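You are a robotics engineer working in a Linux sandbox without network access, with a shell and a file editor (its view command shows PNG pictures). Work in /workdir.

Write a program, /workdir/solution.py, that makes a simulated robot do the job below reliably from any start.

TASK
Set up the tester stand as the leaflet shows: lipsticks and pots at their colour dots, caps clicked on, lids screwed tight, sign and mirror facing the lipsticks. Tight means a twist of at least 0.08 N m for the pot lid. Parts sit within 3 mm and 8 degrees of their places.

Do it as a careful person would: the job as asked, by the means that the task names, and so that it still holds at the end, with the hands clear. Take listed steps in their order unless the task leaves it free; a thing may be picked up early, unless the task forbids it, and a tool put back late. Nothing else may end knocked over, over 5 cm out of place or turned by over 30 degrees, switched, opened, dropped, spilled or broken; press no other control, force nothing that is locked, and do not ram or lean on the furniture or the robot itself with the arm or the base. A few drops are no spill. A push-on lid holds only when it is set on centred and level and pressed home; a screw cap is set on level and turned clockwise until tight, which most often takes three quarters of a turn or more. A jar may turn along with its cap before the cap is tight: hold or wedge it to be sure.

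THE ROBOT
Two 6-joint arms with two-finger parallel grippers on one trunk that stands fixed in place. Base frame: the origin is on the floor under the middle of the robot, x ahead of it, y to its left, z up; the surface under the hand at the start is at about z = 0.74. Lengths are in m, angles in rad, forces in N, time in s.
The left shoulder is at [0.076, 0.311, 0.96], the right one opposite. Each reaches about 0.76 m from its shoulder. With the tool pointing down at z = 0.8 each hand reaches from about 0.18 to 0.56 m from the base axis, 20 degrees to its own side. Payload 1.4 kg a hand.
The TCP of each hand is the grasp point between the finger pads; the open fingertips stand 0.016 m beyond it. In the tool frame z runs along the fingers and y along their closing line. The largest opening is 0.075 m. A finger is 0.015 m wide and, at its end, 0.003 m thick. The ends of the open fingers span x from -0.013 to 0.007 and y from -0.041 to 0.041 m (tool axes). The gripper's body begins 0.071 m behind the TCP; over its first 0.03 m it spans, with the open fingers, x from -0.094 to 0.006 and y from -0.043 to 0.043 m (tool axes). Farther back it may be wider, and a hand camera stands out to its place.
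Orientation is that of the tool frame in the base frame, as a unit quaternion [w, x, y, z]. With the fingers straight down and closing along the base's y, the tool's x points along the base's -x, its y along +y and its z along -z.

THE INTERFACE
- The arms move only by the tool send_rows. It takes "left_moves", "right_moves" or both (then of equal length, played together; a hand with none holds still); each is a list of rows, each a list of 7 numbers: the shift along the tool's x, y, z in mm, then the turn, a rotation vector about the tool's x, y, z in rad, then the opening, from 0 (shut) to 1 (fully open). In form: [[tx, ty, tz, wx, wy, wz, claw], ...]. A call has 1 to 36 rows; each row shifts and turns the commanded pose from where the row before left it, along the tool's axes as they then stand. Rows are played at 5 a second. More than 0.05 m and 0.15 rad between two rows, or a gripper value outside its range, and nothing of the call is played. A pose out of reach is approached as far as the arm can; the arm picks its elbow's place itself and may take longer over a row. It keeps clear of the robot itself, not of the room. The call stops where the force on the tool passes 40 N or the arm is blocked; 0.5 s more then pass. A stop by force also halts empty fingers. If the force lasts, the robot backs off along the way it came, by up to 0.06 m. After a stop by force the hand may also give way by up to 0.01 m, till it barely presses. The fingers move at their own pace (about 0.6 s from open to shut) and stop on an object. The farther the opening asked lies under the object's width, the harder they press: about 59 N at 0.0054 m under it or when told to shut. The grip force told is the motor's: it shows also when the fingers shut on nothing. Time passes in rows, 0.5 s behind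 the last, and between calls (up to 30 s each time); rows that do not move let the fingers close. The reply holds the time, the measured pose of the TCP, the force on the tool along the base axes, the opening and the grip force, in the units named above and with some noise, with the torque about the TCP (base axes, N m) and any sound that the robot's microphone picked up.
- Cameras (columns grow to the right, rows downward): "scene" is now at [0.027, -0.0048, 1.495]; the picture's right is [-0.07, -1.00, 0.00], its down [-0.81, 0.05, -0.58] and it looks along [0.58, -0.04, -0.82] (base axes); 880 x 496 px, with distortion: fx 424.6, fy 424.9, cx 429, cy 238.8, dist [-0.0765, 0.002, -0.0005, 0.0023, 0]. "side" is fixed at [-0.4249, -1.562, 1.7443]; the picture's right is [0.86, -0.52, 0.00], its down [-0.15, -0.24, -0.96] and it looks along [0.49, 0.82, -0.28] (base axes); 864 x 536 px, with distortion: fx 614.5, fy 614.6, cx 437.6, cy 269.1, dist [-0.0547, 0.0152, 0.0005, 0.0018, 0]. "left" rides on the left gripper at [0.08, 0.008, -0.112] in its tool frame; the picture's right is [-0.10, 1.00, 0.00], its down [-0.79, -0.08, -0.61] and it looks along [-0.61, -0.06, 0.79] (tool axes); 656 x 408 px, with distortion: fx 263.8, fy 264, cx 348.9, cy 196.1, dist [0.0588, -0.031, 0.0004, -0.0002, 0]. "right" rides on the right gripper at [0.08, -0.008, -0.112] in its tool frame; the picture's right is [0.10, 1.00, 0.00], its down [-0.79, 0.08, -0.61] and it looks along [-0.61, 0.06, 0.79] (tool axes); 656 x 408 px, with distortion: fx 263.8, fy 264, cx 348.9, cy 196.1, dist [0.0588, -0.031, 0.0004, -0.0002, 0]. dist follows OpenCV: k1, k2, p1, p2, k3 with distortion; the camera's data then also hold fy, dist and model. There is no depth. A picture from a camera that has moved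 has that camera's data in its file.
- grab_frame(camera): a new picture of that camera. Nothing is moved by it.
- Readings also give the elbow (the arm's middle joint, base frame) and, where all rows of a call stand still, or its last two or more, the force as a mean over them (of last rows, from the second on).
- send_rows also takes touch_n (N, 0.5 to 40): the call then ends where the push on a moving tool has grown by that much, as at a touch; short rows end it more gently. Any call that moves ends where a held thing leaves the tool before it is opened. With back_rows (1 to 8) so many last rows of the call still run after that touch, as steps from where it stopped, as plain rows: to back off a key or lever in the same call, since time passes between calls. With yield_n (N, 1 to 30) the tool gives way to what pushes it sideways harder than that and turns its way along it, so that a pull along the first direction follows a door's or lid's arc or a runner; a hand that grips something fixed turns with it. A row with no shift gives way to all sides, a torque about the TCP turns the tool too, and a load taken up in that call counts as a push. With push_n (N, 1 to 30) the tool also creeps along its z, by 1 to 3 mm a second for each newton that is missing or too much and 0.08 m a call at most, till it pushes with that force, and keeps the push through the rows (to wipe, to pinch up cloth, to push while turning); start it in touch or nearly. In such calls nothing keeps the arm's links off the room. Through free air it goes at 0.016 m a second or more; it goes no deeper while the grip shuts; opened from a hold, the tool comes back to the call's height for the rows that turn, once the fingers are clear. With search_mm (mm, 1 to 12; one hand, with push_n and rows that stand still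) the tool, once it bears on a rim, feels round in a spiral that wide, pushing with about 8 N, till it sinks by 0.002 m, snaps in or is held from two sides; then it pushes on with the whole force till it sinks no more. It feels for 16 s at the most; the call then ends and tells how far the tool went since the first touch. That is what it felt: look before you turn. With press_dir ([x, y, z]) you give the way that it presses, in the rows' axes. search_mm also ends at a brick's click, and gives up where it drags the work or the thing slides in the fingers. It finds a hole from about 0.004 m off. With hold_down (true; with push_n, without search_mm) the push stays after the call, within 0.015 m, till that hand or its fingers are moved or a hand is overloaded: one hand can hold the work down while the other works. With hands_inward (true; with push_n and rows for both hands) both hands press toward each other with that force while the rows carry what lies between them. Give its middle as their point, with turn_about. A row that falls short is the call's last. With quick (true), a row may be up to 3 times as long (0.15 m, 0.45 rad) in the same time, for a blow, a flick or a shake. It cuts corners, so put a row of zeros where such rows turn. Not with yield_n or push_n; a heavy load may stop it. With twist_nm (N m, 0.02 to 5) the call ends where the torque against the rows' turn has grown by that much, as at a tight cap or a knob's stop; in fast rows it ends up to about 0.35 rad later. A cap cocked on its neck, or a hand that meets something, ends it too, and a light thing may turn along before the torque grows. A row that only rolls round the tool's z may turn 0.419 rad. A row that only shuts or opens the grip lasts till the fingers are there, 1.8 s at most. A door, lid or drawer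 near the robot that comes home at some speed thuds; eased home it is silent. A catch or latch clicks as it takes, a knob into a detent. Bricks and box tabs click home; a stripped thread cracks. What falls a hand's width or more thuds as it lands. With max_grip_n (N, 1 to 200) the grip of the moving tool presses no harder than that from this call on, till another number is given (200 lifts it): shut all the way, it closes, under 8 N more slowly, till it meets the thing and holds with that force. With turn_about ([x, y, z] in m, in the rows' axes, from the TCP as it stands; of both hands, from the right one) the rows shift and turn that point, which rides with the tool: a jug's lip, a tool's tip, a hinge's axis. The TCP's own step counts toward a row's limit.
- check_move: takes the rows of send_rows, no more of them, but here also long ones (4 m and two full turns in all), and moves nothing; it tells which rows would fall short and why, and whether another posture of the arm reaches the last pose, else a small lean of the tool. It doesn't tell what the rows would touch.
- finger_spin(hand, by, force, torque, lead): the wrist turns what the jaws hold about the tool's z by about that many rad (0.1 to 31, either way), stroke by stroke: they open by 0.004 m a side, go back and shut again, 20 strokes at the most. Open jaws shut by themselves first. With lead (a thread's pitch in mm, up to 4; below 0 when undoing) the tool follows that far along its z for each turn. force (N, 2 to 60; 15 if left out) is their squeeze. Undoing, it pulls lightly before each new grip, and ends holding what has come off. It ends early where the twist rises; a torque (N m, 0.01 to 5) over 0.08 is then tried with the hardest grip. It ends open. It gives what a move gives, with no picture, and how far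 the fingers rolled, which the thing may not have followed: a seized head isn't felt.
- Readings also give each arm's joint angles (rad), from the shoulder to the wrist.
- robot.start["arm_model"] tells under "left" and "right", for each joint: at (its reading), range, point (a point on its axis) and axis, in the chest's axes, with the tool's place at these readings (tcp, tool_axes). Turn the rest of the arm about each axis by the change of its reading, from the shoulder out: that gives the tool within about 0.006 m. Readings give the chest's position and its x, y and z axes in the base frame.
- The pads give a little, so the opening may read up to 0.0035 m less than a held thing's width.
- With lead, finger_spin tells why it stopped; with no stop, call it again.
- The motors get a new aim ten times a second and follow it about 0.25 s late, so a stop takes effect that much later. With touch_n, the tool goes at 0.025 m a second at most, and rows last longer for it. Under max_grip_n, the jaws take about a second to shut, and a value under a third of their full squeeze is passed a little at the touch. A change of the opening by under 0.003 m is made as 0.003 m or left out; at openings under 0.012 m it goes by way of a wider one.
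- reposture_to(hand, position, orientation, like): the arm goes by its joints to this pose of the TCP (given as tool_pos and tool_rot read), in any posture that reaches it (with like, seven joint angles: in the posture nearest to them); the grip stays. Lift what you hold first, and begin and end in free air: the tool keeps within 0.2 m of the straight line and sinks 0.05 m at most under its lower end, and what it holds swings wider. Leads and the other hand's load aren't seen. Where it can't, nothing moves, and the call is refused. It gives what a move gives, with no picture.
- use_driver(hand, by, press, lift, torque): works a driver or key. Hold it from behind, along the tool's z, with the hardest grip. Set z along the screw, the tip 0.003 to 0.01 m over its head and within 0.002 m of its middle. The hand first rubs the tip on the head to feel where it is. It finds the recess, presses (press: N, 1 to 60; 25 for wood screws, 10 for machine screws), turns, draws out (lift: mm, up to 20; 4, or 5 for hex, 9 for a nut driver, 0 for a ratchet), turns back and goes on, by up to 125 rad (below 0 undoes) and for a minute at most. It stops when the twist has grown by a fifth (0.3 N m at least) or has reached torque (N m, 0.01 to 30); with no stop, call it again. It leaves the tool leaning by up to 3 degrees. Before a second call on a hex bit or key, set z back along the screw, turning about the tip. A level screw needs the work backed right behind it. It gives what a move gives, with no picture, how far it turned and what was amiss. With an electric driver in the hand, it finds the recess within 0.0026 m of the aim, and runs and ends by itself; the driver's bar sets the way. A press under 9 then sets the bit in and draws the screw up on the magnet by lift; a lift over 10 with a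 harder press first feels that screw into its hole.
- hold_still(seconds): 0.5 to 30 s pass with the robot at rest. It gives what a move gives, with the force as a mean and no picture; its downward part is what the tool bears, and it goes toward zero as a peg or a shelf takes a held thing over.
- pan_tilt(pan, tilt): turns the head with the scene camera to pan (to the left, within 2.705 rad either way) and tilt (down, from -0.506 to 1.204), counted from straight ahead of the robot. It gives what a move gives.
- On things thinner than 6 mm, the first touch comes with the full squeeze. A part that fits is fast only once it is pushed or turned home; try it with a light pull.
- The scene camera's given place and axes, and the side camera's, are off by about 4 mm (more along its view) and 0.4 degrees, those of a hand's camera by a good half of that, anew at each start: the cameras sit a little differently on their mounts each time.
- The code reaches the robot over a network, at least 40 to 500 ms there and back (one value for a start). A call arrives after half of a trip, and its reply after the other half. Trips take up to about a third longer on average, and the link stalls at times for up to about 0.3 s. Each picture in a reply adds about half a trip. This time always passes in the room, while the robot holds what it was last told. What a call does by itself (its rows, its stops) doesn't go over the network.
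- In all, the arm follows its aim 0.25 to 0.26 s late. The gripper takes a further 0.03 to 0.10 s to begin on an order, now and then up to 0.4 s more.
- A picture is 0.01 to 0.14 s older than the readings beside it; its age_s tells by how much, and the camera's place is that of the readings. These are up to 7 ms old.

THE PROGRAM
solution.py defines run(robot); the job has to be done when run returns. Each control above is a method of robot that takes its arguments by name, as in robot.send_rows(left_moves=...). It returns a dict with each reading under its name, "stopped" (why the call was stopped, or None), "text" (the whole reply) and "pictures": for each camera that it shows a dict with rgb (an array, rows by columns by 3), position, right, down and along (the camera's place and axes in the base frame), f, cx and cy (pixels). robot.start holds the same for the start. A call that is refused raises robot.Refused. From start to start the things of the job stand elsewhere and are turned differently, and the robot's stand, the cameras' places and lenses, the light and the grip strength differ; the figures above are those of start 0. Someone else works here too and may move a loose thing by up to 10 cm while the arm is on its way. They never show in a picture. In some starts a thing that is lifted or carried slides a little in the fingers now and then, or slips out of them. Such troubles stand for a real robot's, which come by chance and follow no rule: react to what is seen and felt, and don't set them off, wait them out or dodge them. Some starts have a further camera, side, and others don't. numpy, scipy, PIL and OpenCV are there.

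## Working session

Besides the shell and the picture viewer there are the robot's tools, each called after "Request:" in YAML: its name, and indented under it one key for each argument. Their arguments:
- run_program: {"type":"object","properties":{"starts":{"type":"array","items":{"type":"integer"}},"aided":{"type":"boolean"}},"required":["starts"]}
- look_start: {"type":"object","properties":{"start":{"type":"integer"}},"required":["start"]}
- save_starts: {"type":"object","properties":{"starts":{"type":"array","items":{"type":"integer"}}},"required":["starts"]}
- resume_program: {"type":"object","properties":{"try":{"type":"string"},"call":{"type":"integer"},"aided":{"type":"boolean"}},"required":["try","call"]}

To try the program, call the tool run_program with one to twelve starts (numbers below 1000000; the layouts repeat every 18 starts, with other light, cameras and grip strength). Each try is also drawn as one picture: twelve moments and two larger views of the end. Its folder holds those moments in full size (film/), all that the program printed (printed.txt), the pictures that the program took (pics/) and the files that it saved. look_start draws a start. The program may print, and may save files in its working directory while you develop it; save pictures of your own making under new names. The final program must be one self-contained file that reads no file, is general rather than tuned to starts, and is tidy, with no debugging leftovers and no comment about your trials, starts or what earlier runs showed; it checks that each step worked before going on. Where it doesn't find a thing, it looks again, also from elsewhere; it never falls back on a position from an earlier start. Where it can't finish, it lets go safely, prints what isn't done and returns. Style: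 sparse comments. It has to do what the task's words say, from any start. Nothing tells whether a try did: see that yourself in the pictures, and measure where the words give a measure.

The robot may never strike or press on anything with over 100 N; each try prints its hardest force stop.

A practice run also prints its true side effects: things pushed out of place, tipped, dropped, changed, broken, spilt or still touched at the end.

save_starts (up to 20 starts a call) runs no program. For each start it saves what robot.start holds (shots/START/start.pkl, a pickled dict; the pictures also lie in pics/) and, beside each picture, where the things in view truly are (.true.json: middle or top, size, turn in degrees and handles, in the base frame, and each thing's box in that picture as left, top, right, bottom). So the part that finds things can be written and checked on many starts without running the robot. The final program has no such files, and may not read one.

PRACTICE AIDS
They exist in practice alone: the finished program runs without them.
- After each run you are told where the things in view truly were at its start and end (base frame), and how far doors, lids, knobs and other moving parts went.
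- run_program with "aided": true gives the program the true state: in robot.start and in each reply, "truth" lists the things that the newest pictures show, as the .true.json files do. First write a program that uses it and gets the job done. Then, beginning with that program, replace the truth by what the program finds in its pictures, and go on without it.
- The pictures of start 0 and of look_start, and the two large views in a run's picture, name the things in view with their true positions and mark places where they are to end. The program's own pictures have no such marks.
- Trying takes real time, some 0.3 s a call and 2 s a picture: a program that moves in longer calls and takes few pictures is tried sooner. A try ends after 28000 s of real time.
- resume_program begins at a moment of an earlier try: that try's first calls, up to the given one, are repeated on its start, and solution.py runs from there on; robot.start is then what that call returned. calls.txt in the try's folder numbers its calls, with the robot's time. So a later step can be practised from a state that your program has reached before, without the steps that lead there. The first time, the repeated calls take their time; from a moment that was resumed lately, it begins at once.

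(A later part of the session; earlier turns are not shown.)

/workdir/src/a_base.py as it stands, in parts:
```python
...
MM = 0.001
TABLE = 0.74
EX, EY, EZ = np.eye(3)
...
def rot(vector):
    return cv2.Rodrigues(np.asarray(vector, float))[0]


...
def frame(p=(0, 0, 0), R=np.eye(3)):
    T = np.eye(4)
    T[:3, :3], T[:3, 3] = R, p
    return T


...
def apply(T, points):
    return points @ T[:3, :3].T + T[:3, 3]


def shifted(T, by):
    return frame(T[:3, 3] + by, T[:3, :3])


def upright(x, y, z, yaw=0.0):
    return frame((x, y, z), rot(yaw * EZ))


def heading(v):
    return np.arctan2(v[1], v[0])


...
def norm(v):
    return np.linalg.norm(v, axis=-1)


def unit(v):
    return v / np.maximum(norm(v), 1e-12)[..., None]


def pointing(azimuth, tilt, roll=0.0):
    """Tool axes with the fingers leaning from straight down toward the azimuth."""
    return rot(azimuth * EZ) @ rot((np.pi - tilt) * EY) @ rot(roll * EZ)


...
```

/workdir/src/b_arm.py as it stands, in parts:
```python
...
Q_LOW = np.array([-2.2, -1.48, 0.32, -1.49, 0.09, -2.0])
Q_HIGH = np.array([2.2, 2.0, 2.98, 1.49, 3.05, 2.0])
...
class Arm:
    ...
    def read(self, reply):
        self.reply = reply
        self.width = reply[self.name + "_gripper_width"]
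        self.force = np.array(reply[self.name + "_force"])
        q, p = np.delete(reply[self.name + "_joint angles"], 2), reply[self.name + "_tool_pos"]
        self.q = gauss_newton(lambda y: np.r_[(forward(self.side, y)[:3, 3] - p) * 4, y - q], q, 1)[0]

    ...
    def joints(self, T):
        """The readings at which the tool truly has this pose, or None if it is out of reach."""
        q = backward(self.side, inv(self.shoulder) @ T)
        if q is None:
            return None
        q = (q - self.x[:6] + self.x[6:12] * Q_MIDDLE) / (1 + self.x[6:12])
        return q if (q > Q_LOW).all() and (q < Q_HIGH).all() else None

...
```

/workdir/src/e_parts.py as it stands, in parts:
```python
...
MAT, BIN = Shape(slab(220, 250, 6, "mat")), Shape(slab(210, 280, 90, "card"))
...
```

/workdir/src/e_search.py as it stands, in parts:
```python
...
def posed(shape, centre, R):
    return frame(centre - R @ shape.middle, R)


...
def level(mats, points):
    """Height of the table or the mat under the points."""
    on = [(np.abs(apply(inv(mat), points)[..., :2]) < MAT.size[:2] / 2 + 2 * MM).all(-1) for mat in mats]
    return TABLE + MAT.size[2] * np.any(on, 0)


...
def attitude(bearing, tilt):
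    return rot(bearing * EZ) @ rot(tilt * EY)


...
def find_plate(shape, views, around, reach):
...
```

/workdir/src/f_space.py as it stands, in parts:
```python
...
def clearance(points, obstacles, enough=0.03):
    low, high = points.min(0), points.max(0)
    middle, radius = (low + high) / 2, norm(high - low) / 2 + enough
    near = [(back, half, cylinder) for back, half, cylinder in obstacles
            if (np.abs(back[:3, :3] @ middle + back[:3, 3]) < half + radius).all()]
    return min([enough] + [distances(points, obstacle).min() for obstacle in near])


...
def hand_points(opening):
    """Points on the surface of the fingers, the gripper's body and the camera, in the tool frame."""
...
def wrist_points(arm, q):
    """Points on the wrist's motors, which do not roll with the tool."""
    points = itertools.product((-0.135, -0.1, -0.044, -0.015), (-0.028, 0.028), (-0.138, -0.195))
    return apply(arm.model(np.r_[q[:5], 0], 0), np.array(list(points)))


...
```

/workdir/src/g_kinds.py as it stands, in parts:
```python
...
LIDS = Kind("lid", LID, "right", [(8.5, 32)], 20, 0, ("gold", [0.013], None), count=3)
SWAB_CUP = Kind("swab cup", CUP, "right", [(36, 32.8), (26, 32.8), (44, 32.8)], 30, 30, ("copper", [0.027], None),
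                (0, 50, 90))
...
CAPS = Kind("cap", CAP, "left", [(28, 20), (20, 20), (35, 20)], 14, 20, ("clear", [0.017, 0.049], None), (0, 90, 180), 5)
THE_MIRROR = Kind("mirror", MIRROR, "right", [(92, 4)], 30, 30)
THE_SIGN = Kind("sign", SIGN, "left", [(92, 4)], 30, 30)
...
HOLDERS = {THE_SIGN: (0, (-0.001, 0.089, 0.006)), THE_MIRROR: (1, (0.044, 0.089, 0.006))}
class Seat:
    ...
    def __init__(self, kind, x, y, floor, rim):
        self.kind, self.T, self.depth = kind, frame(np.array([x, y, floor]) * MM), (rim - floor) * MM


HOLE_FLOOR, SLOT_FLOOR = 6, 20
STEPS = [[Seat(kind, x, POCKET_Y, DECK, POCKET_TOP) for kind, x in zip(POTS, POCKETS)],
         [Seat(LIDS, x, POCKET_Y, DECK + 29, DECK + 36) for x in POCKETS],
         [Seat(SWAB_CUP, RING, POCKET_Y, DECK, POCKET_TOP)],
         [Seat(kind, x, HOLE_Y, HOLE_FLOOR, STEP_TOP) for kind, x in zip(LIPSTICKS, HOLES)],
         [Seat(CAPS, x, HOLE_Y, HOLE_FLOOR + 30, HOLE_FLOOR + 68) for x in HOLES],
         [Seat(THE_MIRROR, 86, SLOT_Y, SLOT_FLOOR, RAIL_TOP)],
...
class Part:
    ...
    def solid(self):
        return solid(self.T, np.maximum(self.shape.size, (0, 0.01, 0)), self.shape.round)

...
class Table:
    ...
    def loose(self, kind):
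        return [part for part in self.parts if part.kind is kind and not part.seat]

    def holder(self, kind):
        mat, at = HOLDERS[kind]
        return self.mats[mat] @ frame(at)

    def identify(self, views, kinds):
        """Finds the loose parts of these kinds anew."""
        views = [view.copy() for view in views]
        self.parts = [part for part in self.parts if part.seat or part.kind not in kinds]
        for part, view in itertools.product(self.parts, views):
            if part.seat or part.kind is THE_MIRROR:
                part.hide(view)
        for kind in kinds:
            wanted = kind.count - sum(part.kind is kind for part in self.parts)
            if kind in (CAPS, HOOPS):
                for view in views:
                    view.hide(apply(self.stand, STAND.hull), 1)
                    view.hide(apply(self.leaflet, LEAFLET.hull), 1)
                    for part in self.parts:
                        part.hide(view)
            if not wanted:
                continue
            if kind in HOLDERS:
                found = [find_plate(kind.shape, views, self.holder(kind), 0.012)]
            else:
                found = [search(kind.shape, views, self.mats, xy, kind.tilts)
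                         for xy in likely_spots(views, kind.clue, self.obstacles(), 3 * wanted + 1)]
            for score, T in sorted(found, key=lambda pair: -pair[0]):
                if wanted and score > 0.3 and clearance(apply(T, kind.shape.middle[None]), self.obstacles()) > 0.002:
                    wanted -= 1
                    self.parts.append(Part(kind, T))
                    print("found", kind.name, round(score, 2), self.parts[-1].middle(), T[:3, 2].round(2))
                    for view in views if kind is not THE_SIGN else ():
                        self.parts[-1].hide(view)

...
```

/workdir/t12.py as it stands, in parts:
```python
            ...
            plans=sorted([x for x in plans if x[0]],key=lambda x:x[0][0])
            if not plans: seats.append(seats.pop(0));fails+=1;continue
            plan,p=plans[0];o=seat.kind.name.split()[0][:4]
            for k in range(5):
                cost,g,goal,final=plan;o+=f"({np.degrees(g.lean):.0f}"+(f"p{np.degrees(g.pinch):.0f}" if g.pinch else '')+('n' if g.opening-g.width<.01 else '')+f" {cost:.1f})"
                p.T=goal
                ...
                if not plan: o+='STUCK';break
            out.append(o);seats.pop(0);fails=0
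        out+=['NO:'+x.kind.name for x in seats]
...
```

View /workdir/v/a.png

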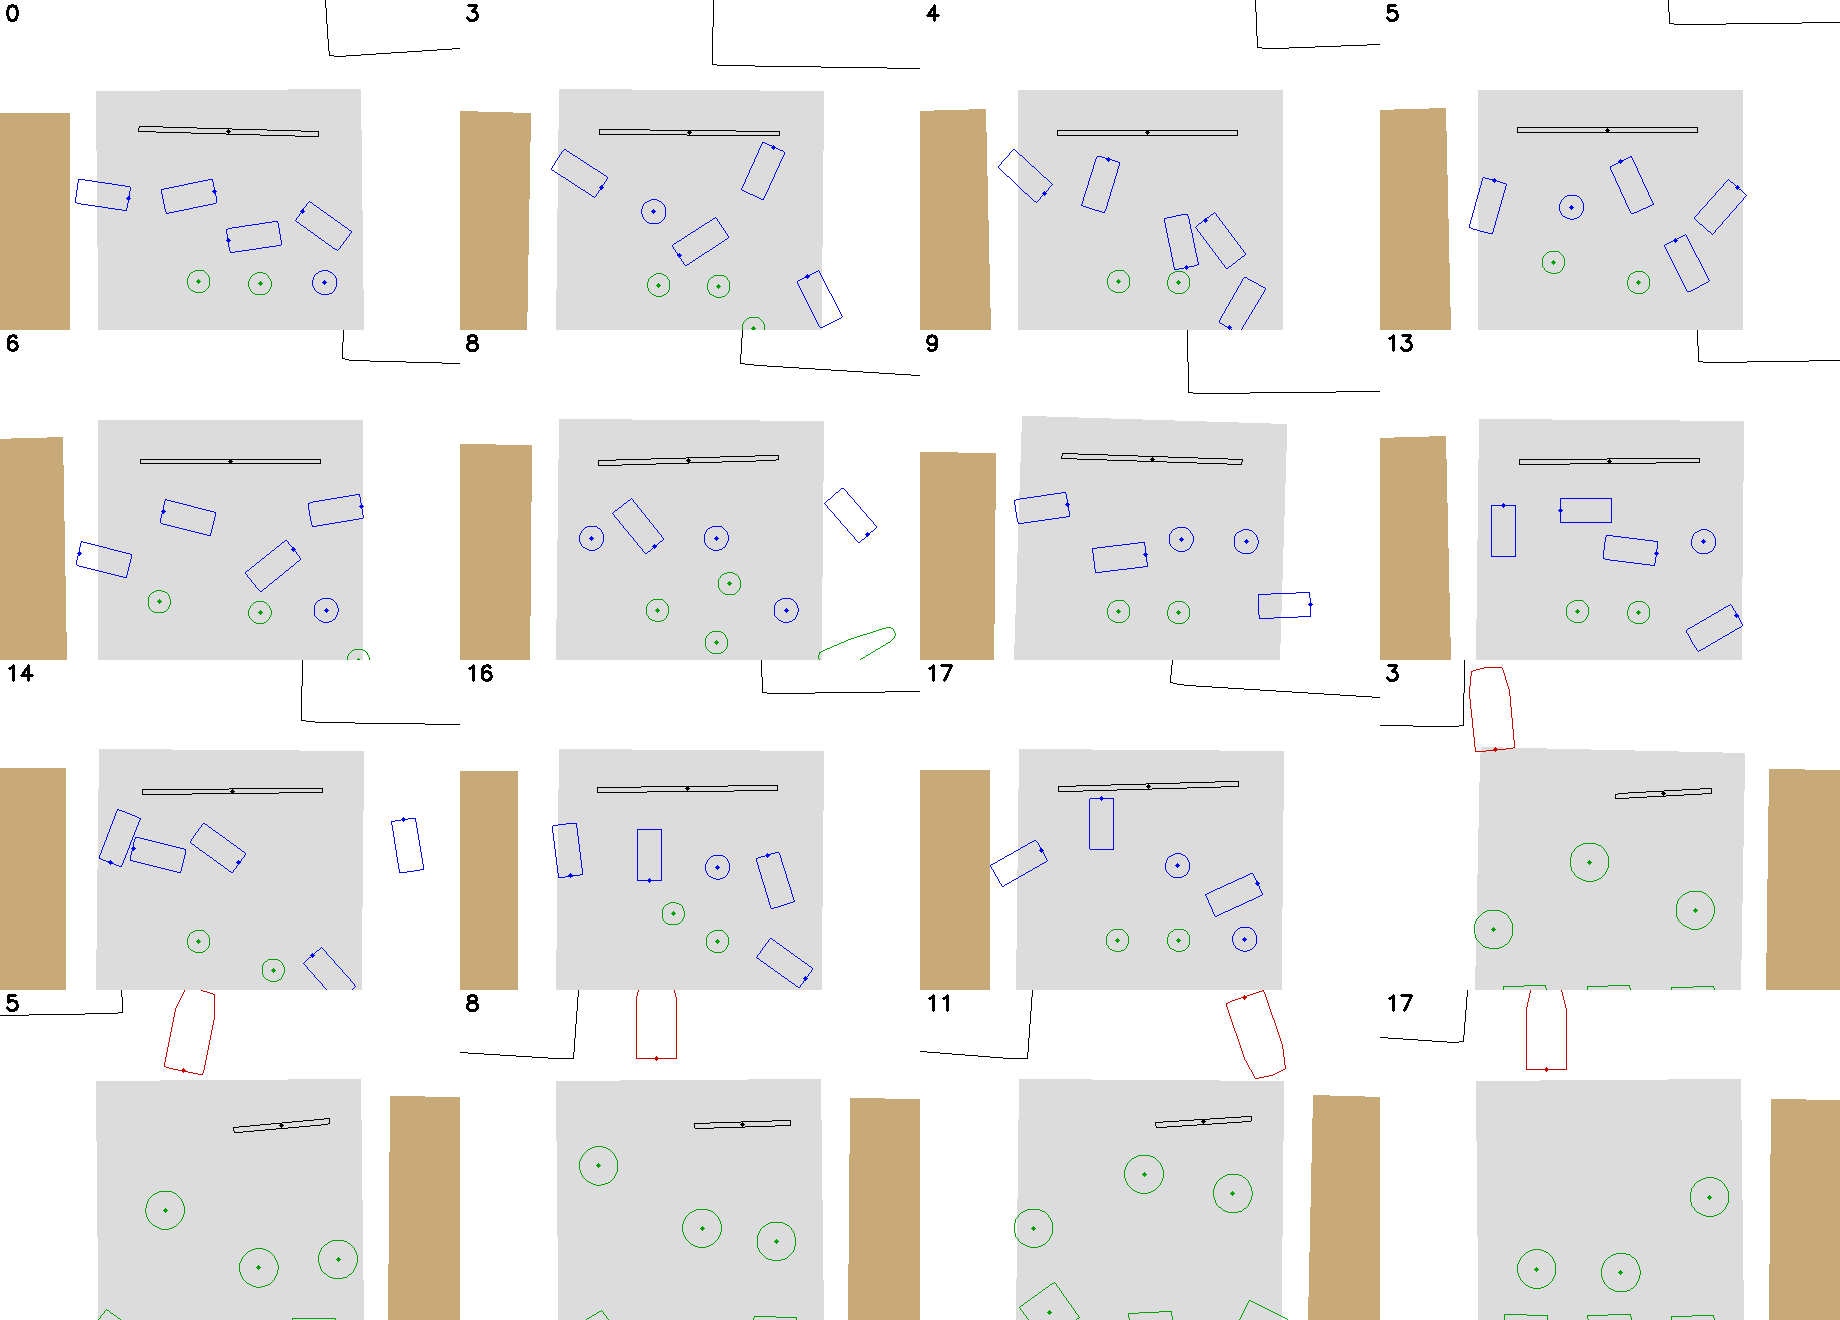

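```bash
cd /workdir; cat > src/i_plan.py <<'E'
# ---------------------------------------------------------------- choosing grasps

SPINS = np.radians(np.arange(0, 360, 10))


class Grasp:
    """The tool's pose on a part when it closes (G), and once the pads have turned the part square to them."""

    def __init__(self, height, width, R, cost=0.0, skew=np.zeros(3), depth=6):
        lower = max(depth * -R[2, 2] + 6 * abs(R[2, 0]) - 6, 0)
        self.pad = (height + lower) * MM * EZ
        self.square = frame(self.pad - R[:, 2] * (16 - depth) * MM, R)
        self.G = frame(self.pad, rot(skew)) @ frame(-self.pad) @ self.square
        self.height, self.width, self.cost, self.skew = height * MM, width * MM, cost, norm(skew)
        self.opening = round(self.width + 0.014 + 0.02 * self.skew, 3)
        self.key = (height, width, *R[2].round(2))


def side_grasps(kind, holds, leans):
    for (height, width), lean in itertools.product(holds, np.radians(leans)):
        for spin in SPINS[::9] if 35 < width < 36 else SPINS:
            yield height, width, rot(spin * EZ) @ pointing(0, lean), 0.1 * kind.holds.index((height, width))


def cramped_grasps(kind, R):
    """Grasps on a lying part that are shallow or askew, and those from end to end."""
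    leans = [*range(-140, -39, 10), *range(40, 141, 10)]
    ends = [(kind.shape.size[2] / MM / 2, kind.shape.size[2] / MM, rot(spin * EZ) @ rot(np.pi / 2 * EY) @ rot(roll * EZ), 0.3)
            for spin in SPINS for roll in (np.pi / 2, -np.pi / 2)] if kind is CAPS else []
    for height, width, axes, cost in [*side_grasps(kind, kind.holds, leans), *ends]:
        if R[2] @ axes[:, 2] < -0.54 and abs(R[2] @ axes[:, 1]) < 0.4:
            for skew, depth in itertools.product((0, -0.2, 0.2) + (-0.45, 0.45) * (width < 40), (6, 3.5)):
                yield height, width, axes, cost + 1.5 * abs(skew) + 0.1 * (6 - depth), R[2] * skew, depth


def plate_grasps(kind):
    """A plate beyond the reach of an upright hand is pinched at a slant by its very edge."""
    for lean, spin, slant in itertools.product(np.radians(range(-20, 21, 5)), (0, np.pi), np.radians(range(-30, 31, 2))):
        yield 98 if abs(slant) > 0.08 else 86, 4, rot(spin * EZ) @ pointing(0, lean), 4 * abs(slant) + abs(lean), slant * EX


def way_out(T):
    return unit(EZ - T[:3, 2])


def awkwardness(arm, T):
    """What a pose costs for its lean, its roll and its nearness to the joints' ends; None if out of reach."""
    q = arm.joints(T) if T[2, 2] < -0.54 else None
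    if q is None or arm.joints(shifted(T, 0.018 * EZ)) is None:
        return None
    margin = min((q - Q_LOW).min(), (Q_HIGH - q).min())
    return np.arccos(min(-T[2, 2], 1)) + 0.15 * abs(q[5]) + 0.1 * abs(q[4] - np.pi / 2) + 4 * max(0.08 - margin, 0)


class Planner:
    """Finds a grasp that works where a part lies and where it is to go."""

    def __init__(self, table, arm, part):
        self.table, self.arm, self.part, self.kind = table, arm, part, part.kind
        self.obstacles = table.obstacles(part)

    def tightness(self, T, opening, obstacles):
        """What a pose and the way to it cost for want of room; None if the hand does not fit."""
        points = apply(T, hand_points(opening))
        over = points[:, 2] - level(self.table.mats, points)
        if over.min() < 1.5 * MM or over[hand_points(opening)[:, 2] < -0.02].min() < 6 * MM:
            return None
        gap = 0.009
        for back in (0, 0.012, 0.028, 0.05):
            gap = min(gap, clearance(points + way_out(T) * back, obstacles, 0.009))
            if gap < 2 * MM:
                return None
        if clearance(wrist_points(self.arm, self.arm.joints(T)), obstacles) < 0.012:
            return None
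        return 14000 * (0.009 - gap) ** 2

    def landing(self, grasp, goals, obstacles):
        """The cost and the pose of the best of the goals for a part held in this way."""
        options = [(awkwardness(self.arm, goal @ grasp.square), goal) for goal in goals]
        best = None
        for cost, goal in sorted((pair for pair in options if pair[0] is not None), key=lambda pair: pair[0])[:14]:
            if best and best[0] < cost + 0.05:
                break
            tight = self.tightness(goal @ grasp.square, round(grasp.width + 0.009, 3), obstacles)
            if tight is not None and (not best or cost + tight < best[0]):
                best = cost + tight, goal
        return best

    def transfer(self, T, ways, goals, obstacles):
        """The cheapest of cost, grasp and goal for the part at T; goals gives the poses to try for a grasp."""
        grasps = [Grasp(*way) for way in ways if T[2, :3] @ way[2][:, 2] < -0.54]
        options = [(awkwardness(self.arm, T @ grasp.G), grasp) for grasp in grasps]
        options = sorted(((cost + grasp.cost, grasp) for cost, grasp in options if cost is not None), key=lambda pair: pair[0])
        best, landings = None, {}
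        for cost, grasp in options:
            key = grasp.key, self.kind in HOLDERS and grasp.square[1, 1] > 0
            if best and best[0] < cost + min(landing[0] for landing in landings.values() if landing) + 0.05:
                break
            if landings.get(key, True) is None:
                continue
            tight = self.tightness(T @ grasp.G, grasp.opening, self.obstacles)
            if tight is None or tight > 0.3:
                narrow = self.tightness(T @ grasp.G, round(grasp.opening - 0.006, 3), self.obstacles)
                if narrow is not None and (tight is None or narrow + 0.2 < tight):
                    tight, grasp.opening = narrow + 0.2, round(grasp.opening - 0.006, 3)
            if tight is None:
                continue
            if key not in landings:
                landings[key] = self.landing(grasp, goals(grasp), obstacles)
            if landings[key] and (not best or cost + tight + landings[key][0] < best[0]):
                best = cost + tight + landings[key][0], grasp
        landing = best and self.landing(best[1], goals(best[1]), obstacles)
        return landing and (*best, landing[1])

    def to_seat(self, seat):
        kind = self.kind
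        spins = [0] if kind in HOLDERS else SPINS[::2] if kind.shape.round else SPINS[::9]
        ways = plate_grasps(kind) if kind in HOLDERS else side_grasps(kind, kind.holds[:1], range(-kind.lean, kind.lean + 1, 5))
        beneath = [part for part in self.table.parts if part.seat and norm((part.seat.T - seat.T)[:2, 3]) < 0.01]

        def goals(grasp):
            return [self.table.stand @ seat.T @ upright(0, 0, seat.depth - seat.reach(grasp), spin) for spin in spins]

        return self.transfer(self.part.T, ways, goals, self.table.obstacles(self.part, *beneath))

    def free_spots(self):
        spots = [np.array([x, -self.arm.side * y, TABLE]) for x in (0.35, 0.31, 0.39, 0.27) for y in (0.25, 0.3, 0.2, 0.35)]
        obstacles = self.obstacles + [solid(mat, MAT.size) for mat in self.table.mats]
        return sorted(spots, key=lambda p: -round(clearance(p[None] + 0.005 * EZ, obstacles, 0.09), 2))[:2]

    def to_upright(self, T):
        goals = [upright(*p, spin) for p in self.free_spots() for spin in SPINS[::2]]
        leans = range(-20, 46, 5) if T[2, 2] > 0.9 else range(-50, 56, 5)
        return self.transfer(T, side_grasps(self.kind, self.kind.holds, leans), lambda grasp: goals, self.obstacles)

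    def to_lying(self):
        """Lays the part down so that it can be stood up with the next grasp."""
        shape, spot = self.kind.shape, self.free_spots()[0]
        radial = heading(spot - (0.06, -0.3 * self.arm.side, 0))
        leans = [*range(-130, -49, 10), *range(50, 131, 10)]
        plain = list(side_grasps(self.kind, self.kind.holds, leans))
        for ways in plain, list(cramped_grasps(self.kind, self.part.T[:3, :3])):
            for bearing in radial + np.radians((180, 0, 120, -120, 60, -60)):
                R = attitude(bearing, np.pi / 2)
                T = posed(shape, spot + shape.height(R) * EZ, R)
                found = self.transfer(self.part.T, ways, lambda grasp: [T @ upright(0, 0, 0, -heading(grasp.square[:3, 2]))],
                                      self.obstacles)
                if found and self.to_upright(T):
                    return found
        return None

    def plan(self, seat):
        """The next move of the part toward its seat: cost, grasp, goal, and whether that is the seat."""
        found = self.to_seat(seat)
        if found:
            return *found, True
        if self.kind not in HOLDERS:
            found = self.to_upright(self.part.T)
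            if self.part.T[2, 2] < 0.9 and (not found or found[0] > 2.6):
                found = self.to_lying() or found
        return found and (found[0] + 1, *found[1:], False)
E
python - <<'E'
p='src/g_kinds.py';s=open(p).read()
s=s.replace('''(rim - floor) * MM
''','''(rim - floor) * MM

    def reach(self, grasp):
        """How deep the part goes in before the fingers have to let go."""
        return self.depth if self.kind in (LIDS, CAPS) else min(self.depth, grasp.height - 9 * MM)
''')
s=s.replace("[(36, 32.8), (26, 32.8), (44, 32.8)]","[(36, 32.8), (26, 32.8), (44, 32.8), (13, 32.8)]")
s=s.replace("[(92, 4)]","[]")
open(p,'w').write(s)
p='src/e_search.py';s=open(p).read()
open(p,'w').write(s)
p='src/g_kinds.py';s=open(p).read()
s=s.replace('''                found = [find_plate(kind.shape, views, self.holder(kind), 0.012)]''','''                found = [find_plate(kind.shape, views, self.holder(kind), 0.009)]''').replace("if wanted and score > 0.3 and","if wanted and score > (0.15 if kind in HOLDERS else 0.3) and")
open(p,'w').write(s)
s=open('t12.py').read()
s=s.replace('''f"({np.degrees(g.lean):.0f}"+(f"p{np.degrees(g.pinch):.0f}" if g.pinch else '')''','''f"({np.degrees(np.arctan2(-g.square[2,0],-g.square[2,2])):.0f}"+('E' if g.width>.04 else '')+(f"p{np.degrees(g.skew):.0f}" if g.skew else '')''')
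s=s.replace("            out.append(o);","            out+=[o]*('(0 0.' not in o[:10]);")
s=s.replace("            if not plans: seats","""            if not plans and seat.kind is SWAB_CUP and t.loose(THE_MIRROR)[0].T[0,3]>.5:
                t.loose(THE_MIRROR)[0].T=t.stand@STEPS[-1][0].T;out.append('PARK');continue
            if not plans: seats""")
open('t12.py','w').write(s)
E
rm v/table*.pkl
(python t12.py 0 2 4 6 8 10 12 14 16 > o1.txt &  python t12.py 1 3 5 7 9 11 13 15 17 > o2.txt; wait); cat o1.txt o2.txt | grep '^>' | sort -k2 -n
```

```text
Traceback (most recent call last):
  File "/workdir/t12.py", line 19, in <module>
    plans=[(Planner(t,arm,p).plan(seat),p) for p in t.loose(seat.kind)]
            ~~~~~~~~~~~~~~~~~~~~~^^^^^^
  File "/workdir/src/i_plan.py", line 160, in plan
    found = self.to_lying() or found
            ~~~~~~~~~~~~~^^
  File "/workdir/src/i_plan.py", line 142, in to_lying
    for ways in plain, list(cramped_grasps(self.kind, self.part.T[:3, :3])):
                       ~~~~^^^^^^^^^^^^^^^^^^^^^^^^^^^^^^^^^^^^^^^^^^^^^^^^
  File "/workdir/src/i_plan.py", line 32, in cramped_grasps
    for skew, depth in itertools.product((0, -0.2, 0.2) + (-0.45, 0.45) * (width < 40), (6, 3.5)):
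                                                          ~~~~~~~~~~~~~~^~~~~~~~~~~~~~
TypeError: can't multiply sequence by non-int of type 'numpy.bool'
Traceback (most recent call last):
  File "/workdir/t12.py", line 19, in <module>
    plans=[(Planner(t,arm,p).plan(seat),p) for p in t.loose(seat.kind)]
            ~~~~~~~~~~~~~~~~~~~~~^^^^^^
  File "/workdir/src/i_plan.py", line 160, in plan
    found = self.to_lying() or found
            ~~~~~~~~~~~~~^^
  File "/workdir/src/i_plan.py", line 142, in to_lying
    for ways in plain, list(cramped_grasps(self.kind, self.part.T[:3, :3])):
                       ~~~~^^^^^^^^^^^^^^^^^^^^^^^^^^^^^^^^^^^^^^^^^^^^^^^^
  File "/workdir/src/i_plan.py", line 32, in cramped_grasps
    for skew, depth in itertools.product((0, -0.2, 0.2) + (-0.45, 0.45) * (width < 40), (6, 3.5)):
                                                          ~~~~~~~~~~~~~~^~~~~~~~~~~~~~
TypeError: can't multiply sequence by non-int of type 'numpy.bool'
```

```bash
cd /workdir; ls; wc -l src/*; cat build.sh; cat src/a_base.py src/b_arm.py
```

```text
all8.sh
build.sh
calX.npy
colours.pkl
dims.py
exp
explib.py
kin.py
lib.py
mont.py
o1.txt
o2.txt
old
pics
recal.pkl
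runs
shots
sightings.pkl
solution.py
src
standfit.pkl
standfit.py
standfit2.pkl
start0
t.py
t10.py
t11.py
t12.py
t13.py
t2.py
t3.py
t4.py
t5.py
t6.py
t7.py
t8.py
t9.py
v
views.pkl
vis0.py
   90 src/a_base.py
  198 src/b_arm.py
  166 src/c_view.py
  157 src/d_stand.py
  210 src/e_parts.py
  146 src/e_search.py
   53 src/f_space.py
  160 src/g_kinds.py
  157 src/h_cell.py
  161 src/i_plan.py
   48 src/z_dev.py
 1546 total
#!/bin/bash
# build.sh [experiment file]: assembles solution.py
cd /workdir; cat src/[a-y]_*.py $1 src/z_dev.py > solution.py; python -c "import ast;ast.parse(open('solution.py').read())"
"""Sets up the tester stand: pots and lids, swab cup, lipsticks and caps, mirror and sign."""
import copy
import functools
import itertools

import cv2
import numpy as np
from scipy.spatial import ConvexHull
from scipy.spatial.transform import Rotation

cv2.setNumThreads(1)

MM = 0.001
TABLE = 0.74
EX, EY, EZ = np.eye(3)


class Setback(Exception):
    """A step did not work and can be tried again."""


# ---------------------------------------------------------------- geometry

def rot(vector):
    return cv2.Rodrigues(np.asarray(vector, float))[0]


def rotvec(R):
    return Rotation.from_matrix(R).as_rotvec()


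def frame(p=(0, 0, 0), R=np.eye(3)):
    T = np.eye(4)
    T[:3, :3], T[:3, 3] = R, p
    return T


def twist(x):
    return frame(x[:3], rot(x[3:]))


def untwist(T):
    return np.r_[T[:3, 3], rotvec(T[:3, :3])]


def inv(T):
    return frame(-T[:3, 3] @ T[:3, :3], T[:3, :3].T)


def apply(T, points):
    return points @ T[:3, :3].T + T[:3, 3]


def shifted(T, by):
    return frame(T[:3, 3] + by, T[:3, :3])


def upright(x, y, z, yaw=0.0):
    return frame((x, y, z), rot(yaw * EZ))


def heading(v):
    return np.arctan2(v[1], v[0])


def wrap(angle, period=2 * np.pi):
    return (angle + period / 2) % period - period / 2


def norm(v):
    return np.linalg.norm(v, axis=-1)


def unit(v):
    return v / np.maximum(norm(v), 1e-12)[..., None]


def pointing(azimuth, tilt, roll=0.0):
    """Tool axes with the fingers leaning from straight down toward the azimuth."""
    return rot(azimuth * EZ) @ rot((np.pi - tilt) * EY) @ rot(roll * EZ)


def gauss_newton(residual, x, steps):
    for _ in range(steps):
        r = residual(x)
        J = np.stack([(residual(x + 1e-6 * e) - r) / 1e-6 for e in np.eye(len(x))], 1)
        x = x - np.linalg.lstsq(J, r, rcond=None)[0]
    return x, J


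# ---------------------------------------------------------------- arms

UPPER, FORE, ELBOW = 0.264, np.hypot(0.245, 0.06), np.arctan2(0.06, 0.245)
WRIST_TO_TCP = frame((0.1663, 0, -0.044), rot(np.pi / 2 * EY))
Q_LOW = np.array([-2.2, -1.48, 0.32, -1.49, 0.09, -2.0])
Q_HIGH = np.array([2.2, 2.0, 2.98, 1.49, 3.05, 2.0])
Q_MIDDLE = np.array([0.3, 0.65, 1.4, 0.9, 1.57, 0])
BACKLASH = np.array([3.5, 1.1, 0.3, 0.6, 1.9, 1.3]) * 1e-3
# joint offsets, joint gains, shift of the tool, lean of the shoulder, shift and turn of the camera
CALIBRATION_MEAN = np.array([0, 10, -10, 8, 0, 0, 0, 6, -1, -7, -1, 3, 2, 0, 0, 2, -15, 0, 0, 0, -2, 2, 1]) * 1e-3
CALIBRATION_SIGMA = np.array([12, 10, 18, 48, 32, 36, 4, 6, 5, 4, 5, 3, 6, 6, 2, 7, 7, 2, 3, 3, 4, 4, 4]) * 1e-3
OPEN = 0.075
FAST, SLOW, CREEP = 0.036, 0.012, 0.003


def forward(side, q):
    T = frame((0.06, -0.3 * side, 0.96), rot(side * q[0] * EZ)) @ frame(0.02 * EX, rot(q[1] * EY))
    T = T @ frame(UPPER * EZ, rot((q[2] - np.pi / 2) * EY)) @ frame((0.245, 0, 0.06), rot(q[3] * EY))
    return T @ frame(0.074 * EX, rot(side * (np.pi / 2 - q[4]) * EZ) @ rot(side * q[5] * EX)) @ WRIST_TO_TCP


def backward(side, T):
    wrist = T @ inv(WRIST_TO_TCP)
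    w = wrist[:3, 3] - (0.06, -0.3 * side, 0.96)
    azimuth = heading(w)
    R = rot(-azimuth * EZ) @ wrist[:3, :3]
    pitch, yaw = np.arctan2(-R[2, 0], R[0, 0]), np.arcsin(np.clip(R[1, 0], -1, 1))
    roll = np.arctan2(-R[1, 2], R[1, 1])
    x, z = np.hypot(w[0], w[1]) - 0.02 - 0.074 * np.cos(pitch), w[2] + 0.074 * np.sin(pitch)
    d = np.hypot(x, z)
    if not 0.08 < d < UPPER + FORE:
        return None
    shoulder = np.arctan2(x, z) - np.arccos((UPPER ** 2 + d * d - FORE ** 2) / (2 * UPPER * d))
    elbow = np.pi + ELBOW - np.arccos((UPPER ** 2 + FORE ** 2 - d * d) / (2 * UPPER * FORE))
    return np.array([side * azimuth, shoulder, elbow, pitch - shoulder - elbow + np.pi / 2,
                     np.pi / 2 - side * yaw, side * roll])


class Arm:
    """Joint-wise control that takes out the joints' friction, on a model calibrated by the hand camera."""

    def __init__(self, robot, name):
        self.robot, self.name = robot, name
        self.side = s = -1 if name == "left" else 1
        axes = np.array([[0.0973 * s, 0.9953, 0], [-0.7869, 0.0769 * s, -0.6123], [-0.6094, 0.0596 * s, 0.7907]])
        self.nominal_mount = frame((0.08, -0.008 * s, -0.112), rot(rotvec(axes.T)))
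        self.tune(CALIBRATION_MEAN)
        self.lag = np.array([[-0.007, -0.026, -0.024, -0.013, -0.009, -0.014],
                             [0.007, 0.026, 0.012, 0.013, 0.009, 0.014]])
        self.read(robot.start)
        self.command, self.opening = self.q.copy(), self.width
        self.held = None

    def read(self, reply):
        self.reply = reply
        self.width = reply[self.name + "_gripper_width"]
        self.force = np.array(reply[self.name + "_force"])
        q, p = np.delete(reply[self.name + "_joint angles"], 2), reply[self.name + "_tool_pos"]
        self.q = gauss_newton(lambda y: np.r_[(forward(self.side, y)[:3, 3] - p) * 4, y - q], q, 1)[0]

    def drag(self):
        return np.tanh((self.command - self.q) / 0.005)

    def tune(self, x):
        lean, middle = frame(R=rot(np.r_[x[15:17], 0])), forward(self.side, Q_MIDDLE)[:3, 3]
        self.shoulder = shifted(lean, middle + x[12:15] - apply(lean, forward(self.side, Q_MIDDLE + x[:6])[:3, 3]))
        self.x, self.mount = x, self.nominal_mount @ twist(x[17:])

    def model(self, q, drag):
        return self.shoulder @ forward(self.side, q + self.x[:6] + self.x[6:12] * (q - Q_MIDDLE) - BACKLASH * drag)

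    def pose(self):
        return self.model(self.q, self.drag())

    def joints(self, T):
        """The readings at which the tool truly has this pose, or None if it is out of reach."""
        q = backward(self.side, inv(self.shoulder) @ T)
        if q is None:
            return None
        q = (q - self.x[:6] + self.x[6:12] * Q_MIDDLE) / (1 + self.x[6:12])
        return q if (q > Q_LOW).all() and (q < Q_HIGH).all() else None

    def send(self, commands, **options):
        """Plays one row for each joint command."""
        for first in range(0, len(commands), 36):
            chunk = commands[first:first + 36]
            poses = [forward(self.side, q) for q in [self.command, *chunk]]
            claw = float(np.clip(self.opening / OPEN, 0, 1))
            rows = [(untwist(inv(a) @ b) * [1e3, 1e3, 1e3, 1, 1, 1]).tolist() + [claw]
                    for a, b in zip(poses, poses[1:])]
            reply = self.robot.send_rows(**{self.name + "_moves": rows}, **options)
            self.command = chunk[-1]
            self.read(reply)
            if reply["stopped"] or "out of reach" in reply["text"]:
                self.anchor()
                return reply["stopped"] or "the arm fell short"
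        return None

    def anchor(self):
        """Makes the command known again after the robot has changed it by itself."""
        self.command = np.clip(self.q, Q_LOW, Q_HIGH)
        T = forward(self.side, self.command)
        self.read(self.robot.reposture_to(
            hand=self.name, position=T[:3, 3].tolist(), like=np.insert(self.command, 2, 0).tolist(),
            orientation=np.roll(Rotation.from_matrix(T[:3, :3]).as_quat(), 1).tolist()))

    def between(self, a, b, step, ease):
        A, B = forward(self.side, a), forward(self.side, b)
        rows = max(norm(B[:3, 3] - A[:3, 3]) / step, norm(rotvec(A[:3, :3].T @ B[:3, :3])) / min(0.12, step * 8),
                   np.abs(b - a).max() / 0.16, 1e-3)
        at = np.linspace(0, 1, int(np.ceil(rows)) + 1)[1:]
        if ease and rows > 1:
            at = np.r_[at[:-1], 1 - 0.4 * at[0], 1 - 0.1 * at[0], 1]
        return [a + (b - a) * t for t in at]

    def drive(self, path, step, **options):
        """Goes through joint targets; each joint is commanded ahead by what its friction takes."""
        commands, start = [self.command], self.q
        last, lead = self.q, self.command - self.q
        for i, q in enumerate(path):
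            moving = np.abs(q - last) > 1e-4
            ahead = np.where(moving, np.where(q > last, self.lag[1], self.lag[0]), lead)
            if step < FAST and np.abs(ahead - lead).max() > 0.01:
                commands.append(last + ahead)
            commands += self.between(commands[-1], q + ahead, step, i == len(path) - 1 and step > CREEP)
            start, last, lead = last, q, ahead
        stopped = self.send(commands[1:], **options)
        if not stopped and step > CREEP:
            self.learn(last - start)
        return stopped

    def learn(self, asked):
        lead = self.command - self.q
        for j in np.flatnonzero(np.abs(asked) > 1e-4):
            way = int(asked[j] > 0)
            if abs(lead[j] - self.lag[way, j]) < 0.015:
                self.lag[way, j] += 0.6 * (lead[j] - self.lag[way, j])

    def move(self, poses, step=FAST, **options):
        path = [self.joints(T) for T in poses]
        if any(q is None for q in path):
            raise Setback("a pose is out of reach")
        stopped = self.drive(path, step, **options)
        if stopped:
            raise Setback("the arm was stopped: " + stopped)

    def aim(self, T, point):
        """Joints that bring a point of the tool to its place in T; the wrist takes what is too fine for the arm."""
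        goal = self.joints(T)
        if goal is None:
            raise Setback("a pose is out of reach")
        change = goal + BACKLASH * self.drag() - self.q
        change[np.abs(change) < (0.009, 0.003, 0.005, 0, 0, 0.012)] = 0

        def miss(wrist):
            dq = np.r_[change[:3], wrist, change[5]]
            drag = np.where(np.abs(dq) > 0.001, np.sign(dq), self.drag())
            return (apply(self.model(self.q + dq, drag), point) - apply(T, point))[:2]

        change[3:5] = gauss_newton(miss, change[3:5], 2)[0]
        change[np.abs(change) < 0.0008] = 0
        return self.q + change

    def settle(self, T, point=np.zeros(3), tolerance=0.5 * MM, tries=5):
        for _ in range(tries):
            miss = apply(self.pose(), point) - apply(T, point)
            if norm(miss[:2]) < tolerance and abs(miss[2]) < 1 * MM + tolerance:
                break
            if self.drive([self.aim(T, point)], SLOW):
                raise Setback("the arm was stopped")
        return apply(self.pose(), point) - apply(T, point)

    def line(self, T, step=SLOW, **options):
        """Goes straight to T; joints that would hardly move are left alone."""
        start = self.pose()
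        d = untwist(inv(start) @ T)
        count = int(norm(d[:3]) / 0.03 + norm(d[3:]) / 0.3) + 1
        path = [self.joints(start @ twist(d * i / count)) for i in range(count + 1)]
        if any(q is None for q in path):
            raise Setback("a pose is out of reach")
        change = np.array(path[1:]) - path[0]
        change[:, np.abs(change).max(0) < (0.004, 0.002, 0.002, 0.001, 0.001, 0.008)] = 0
        return self.drive(self.q + change, step, **options)

    def grip(self, opening, force=200, rows=1):
        self.opening = opening
        self.send([self.command] * rows, max_grip_n=force)
        return self.width

    def look(self):
        view = View(self.robot.grab_frame(camera=self.name)["pictures"][self.name])
        view.q, view.drag, view.width = self.q, self.drag(), self.width
        view.tool = self.pose()
        view.T = view.tool @ self.mount
        view.hide_fingers()
        return view
```

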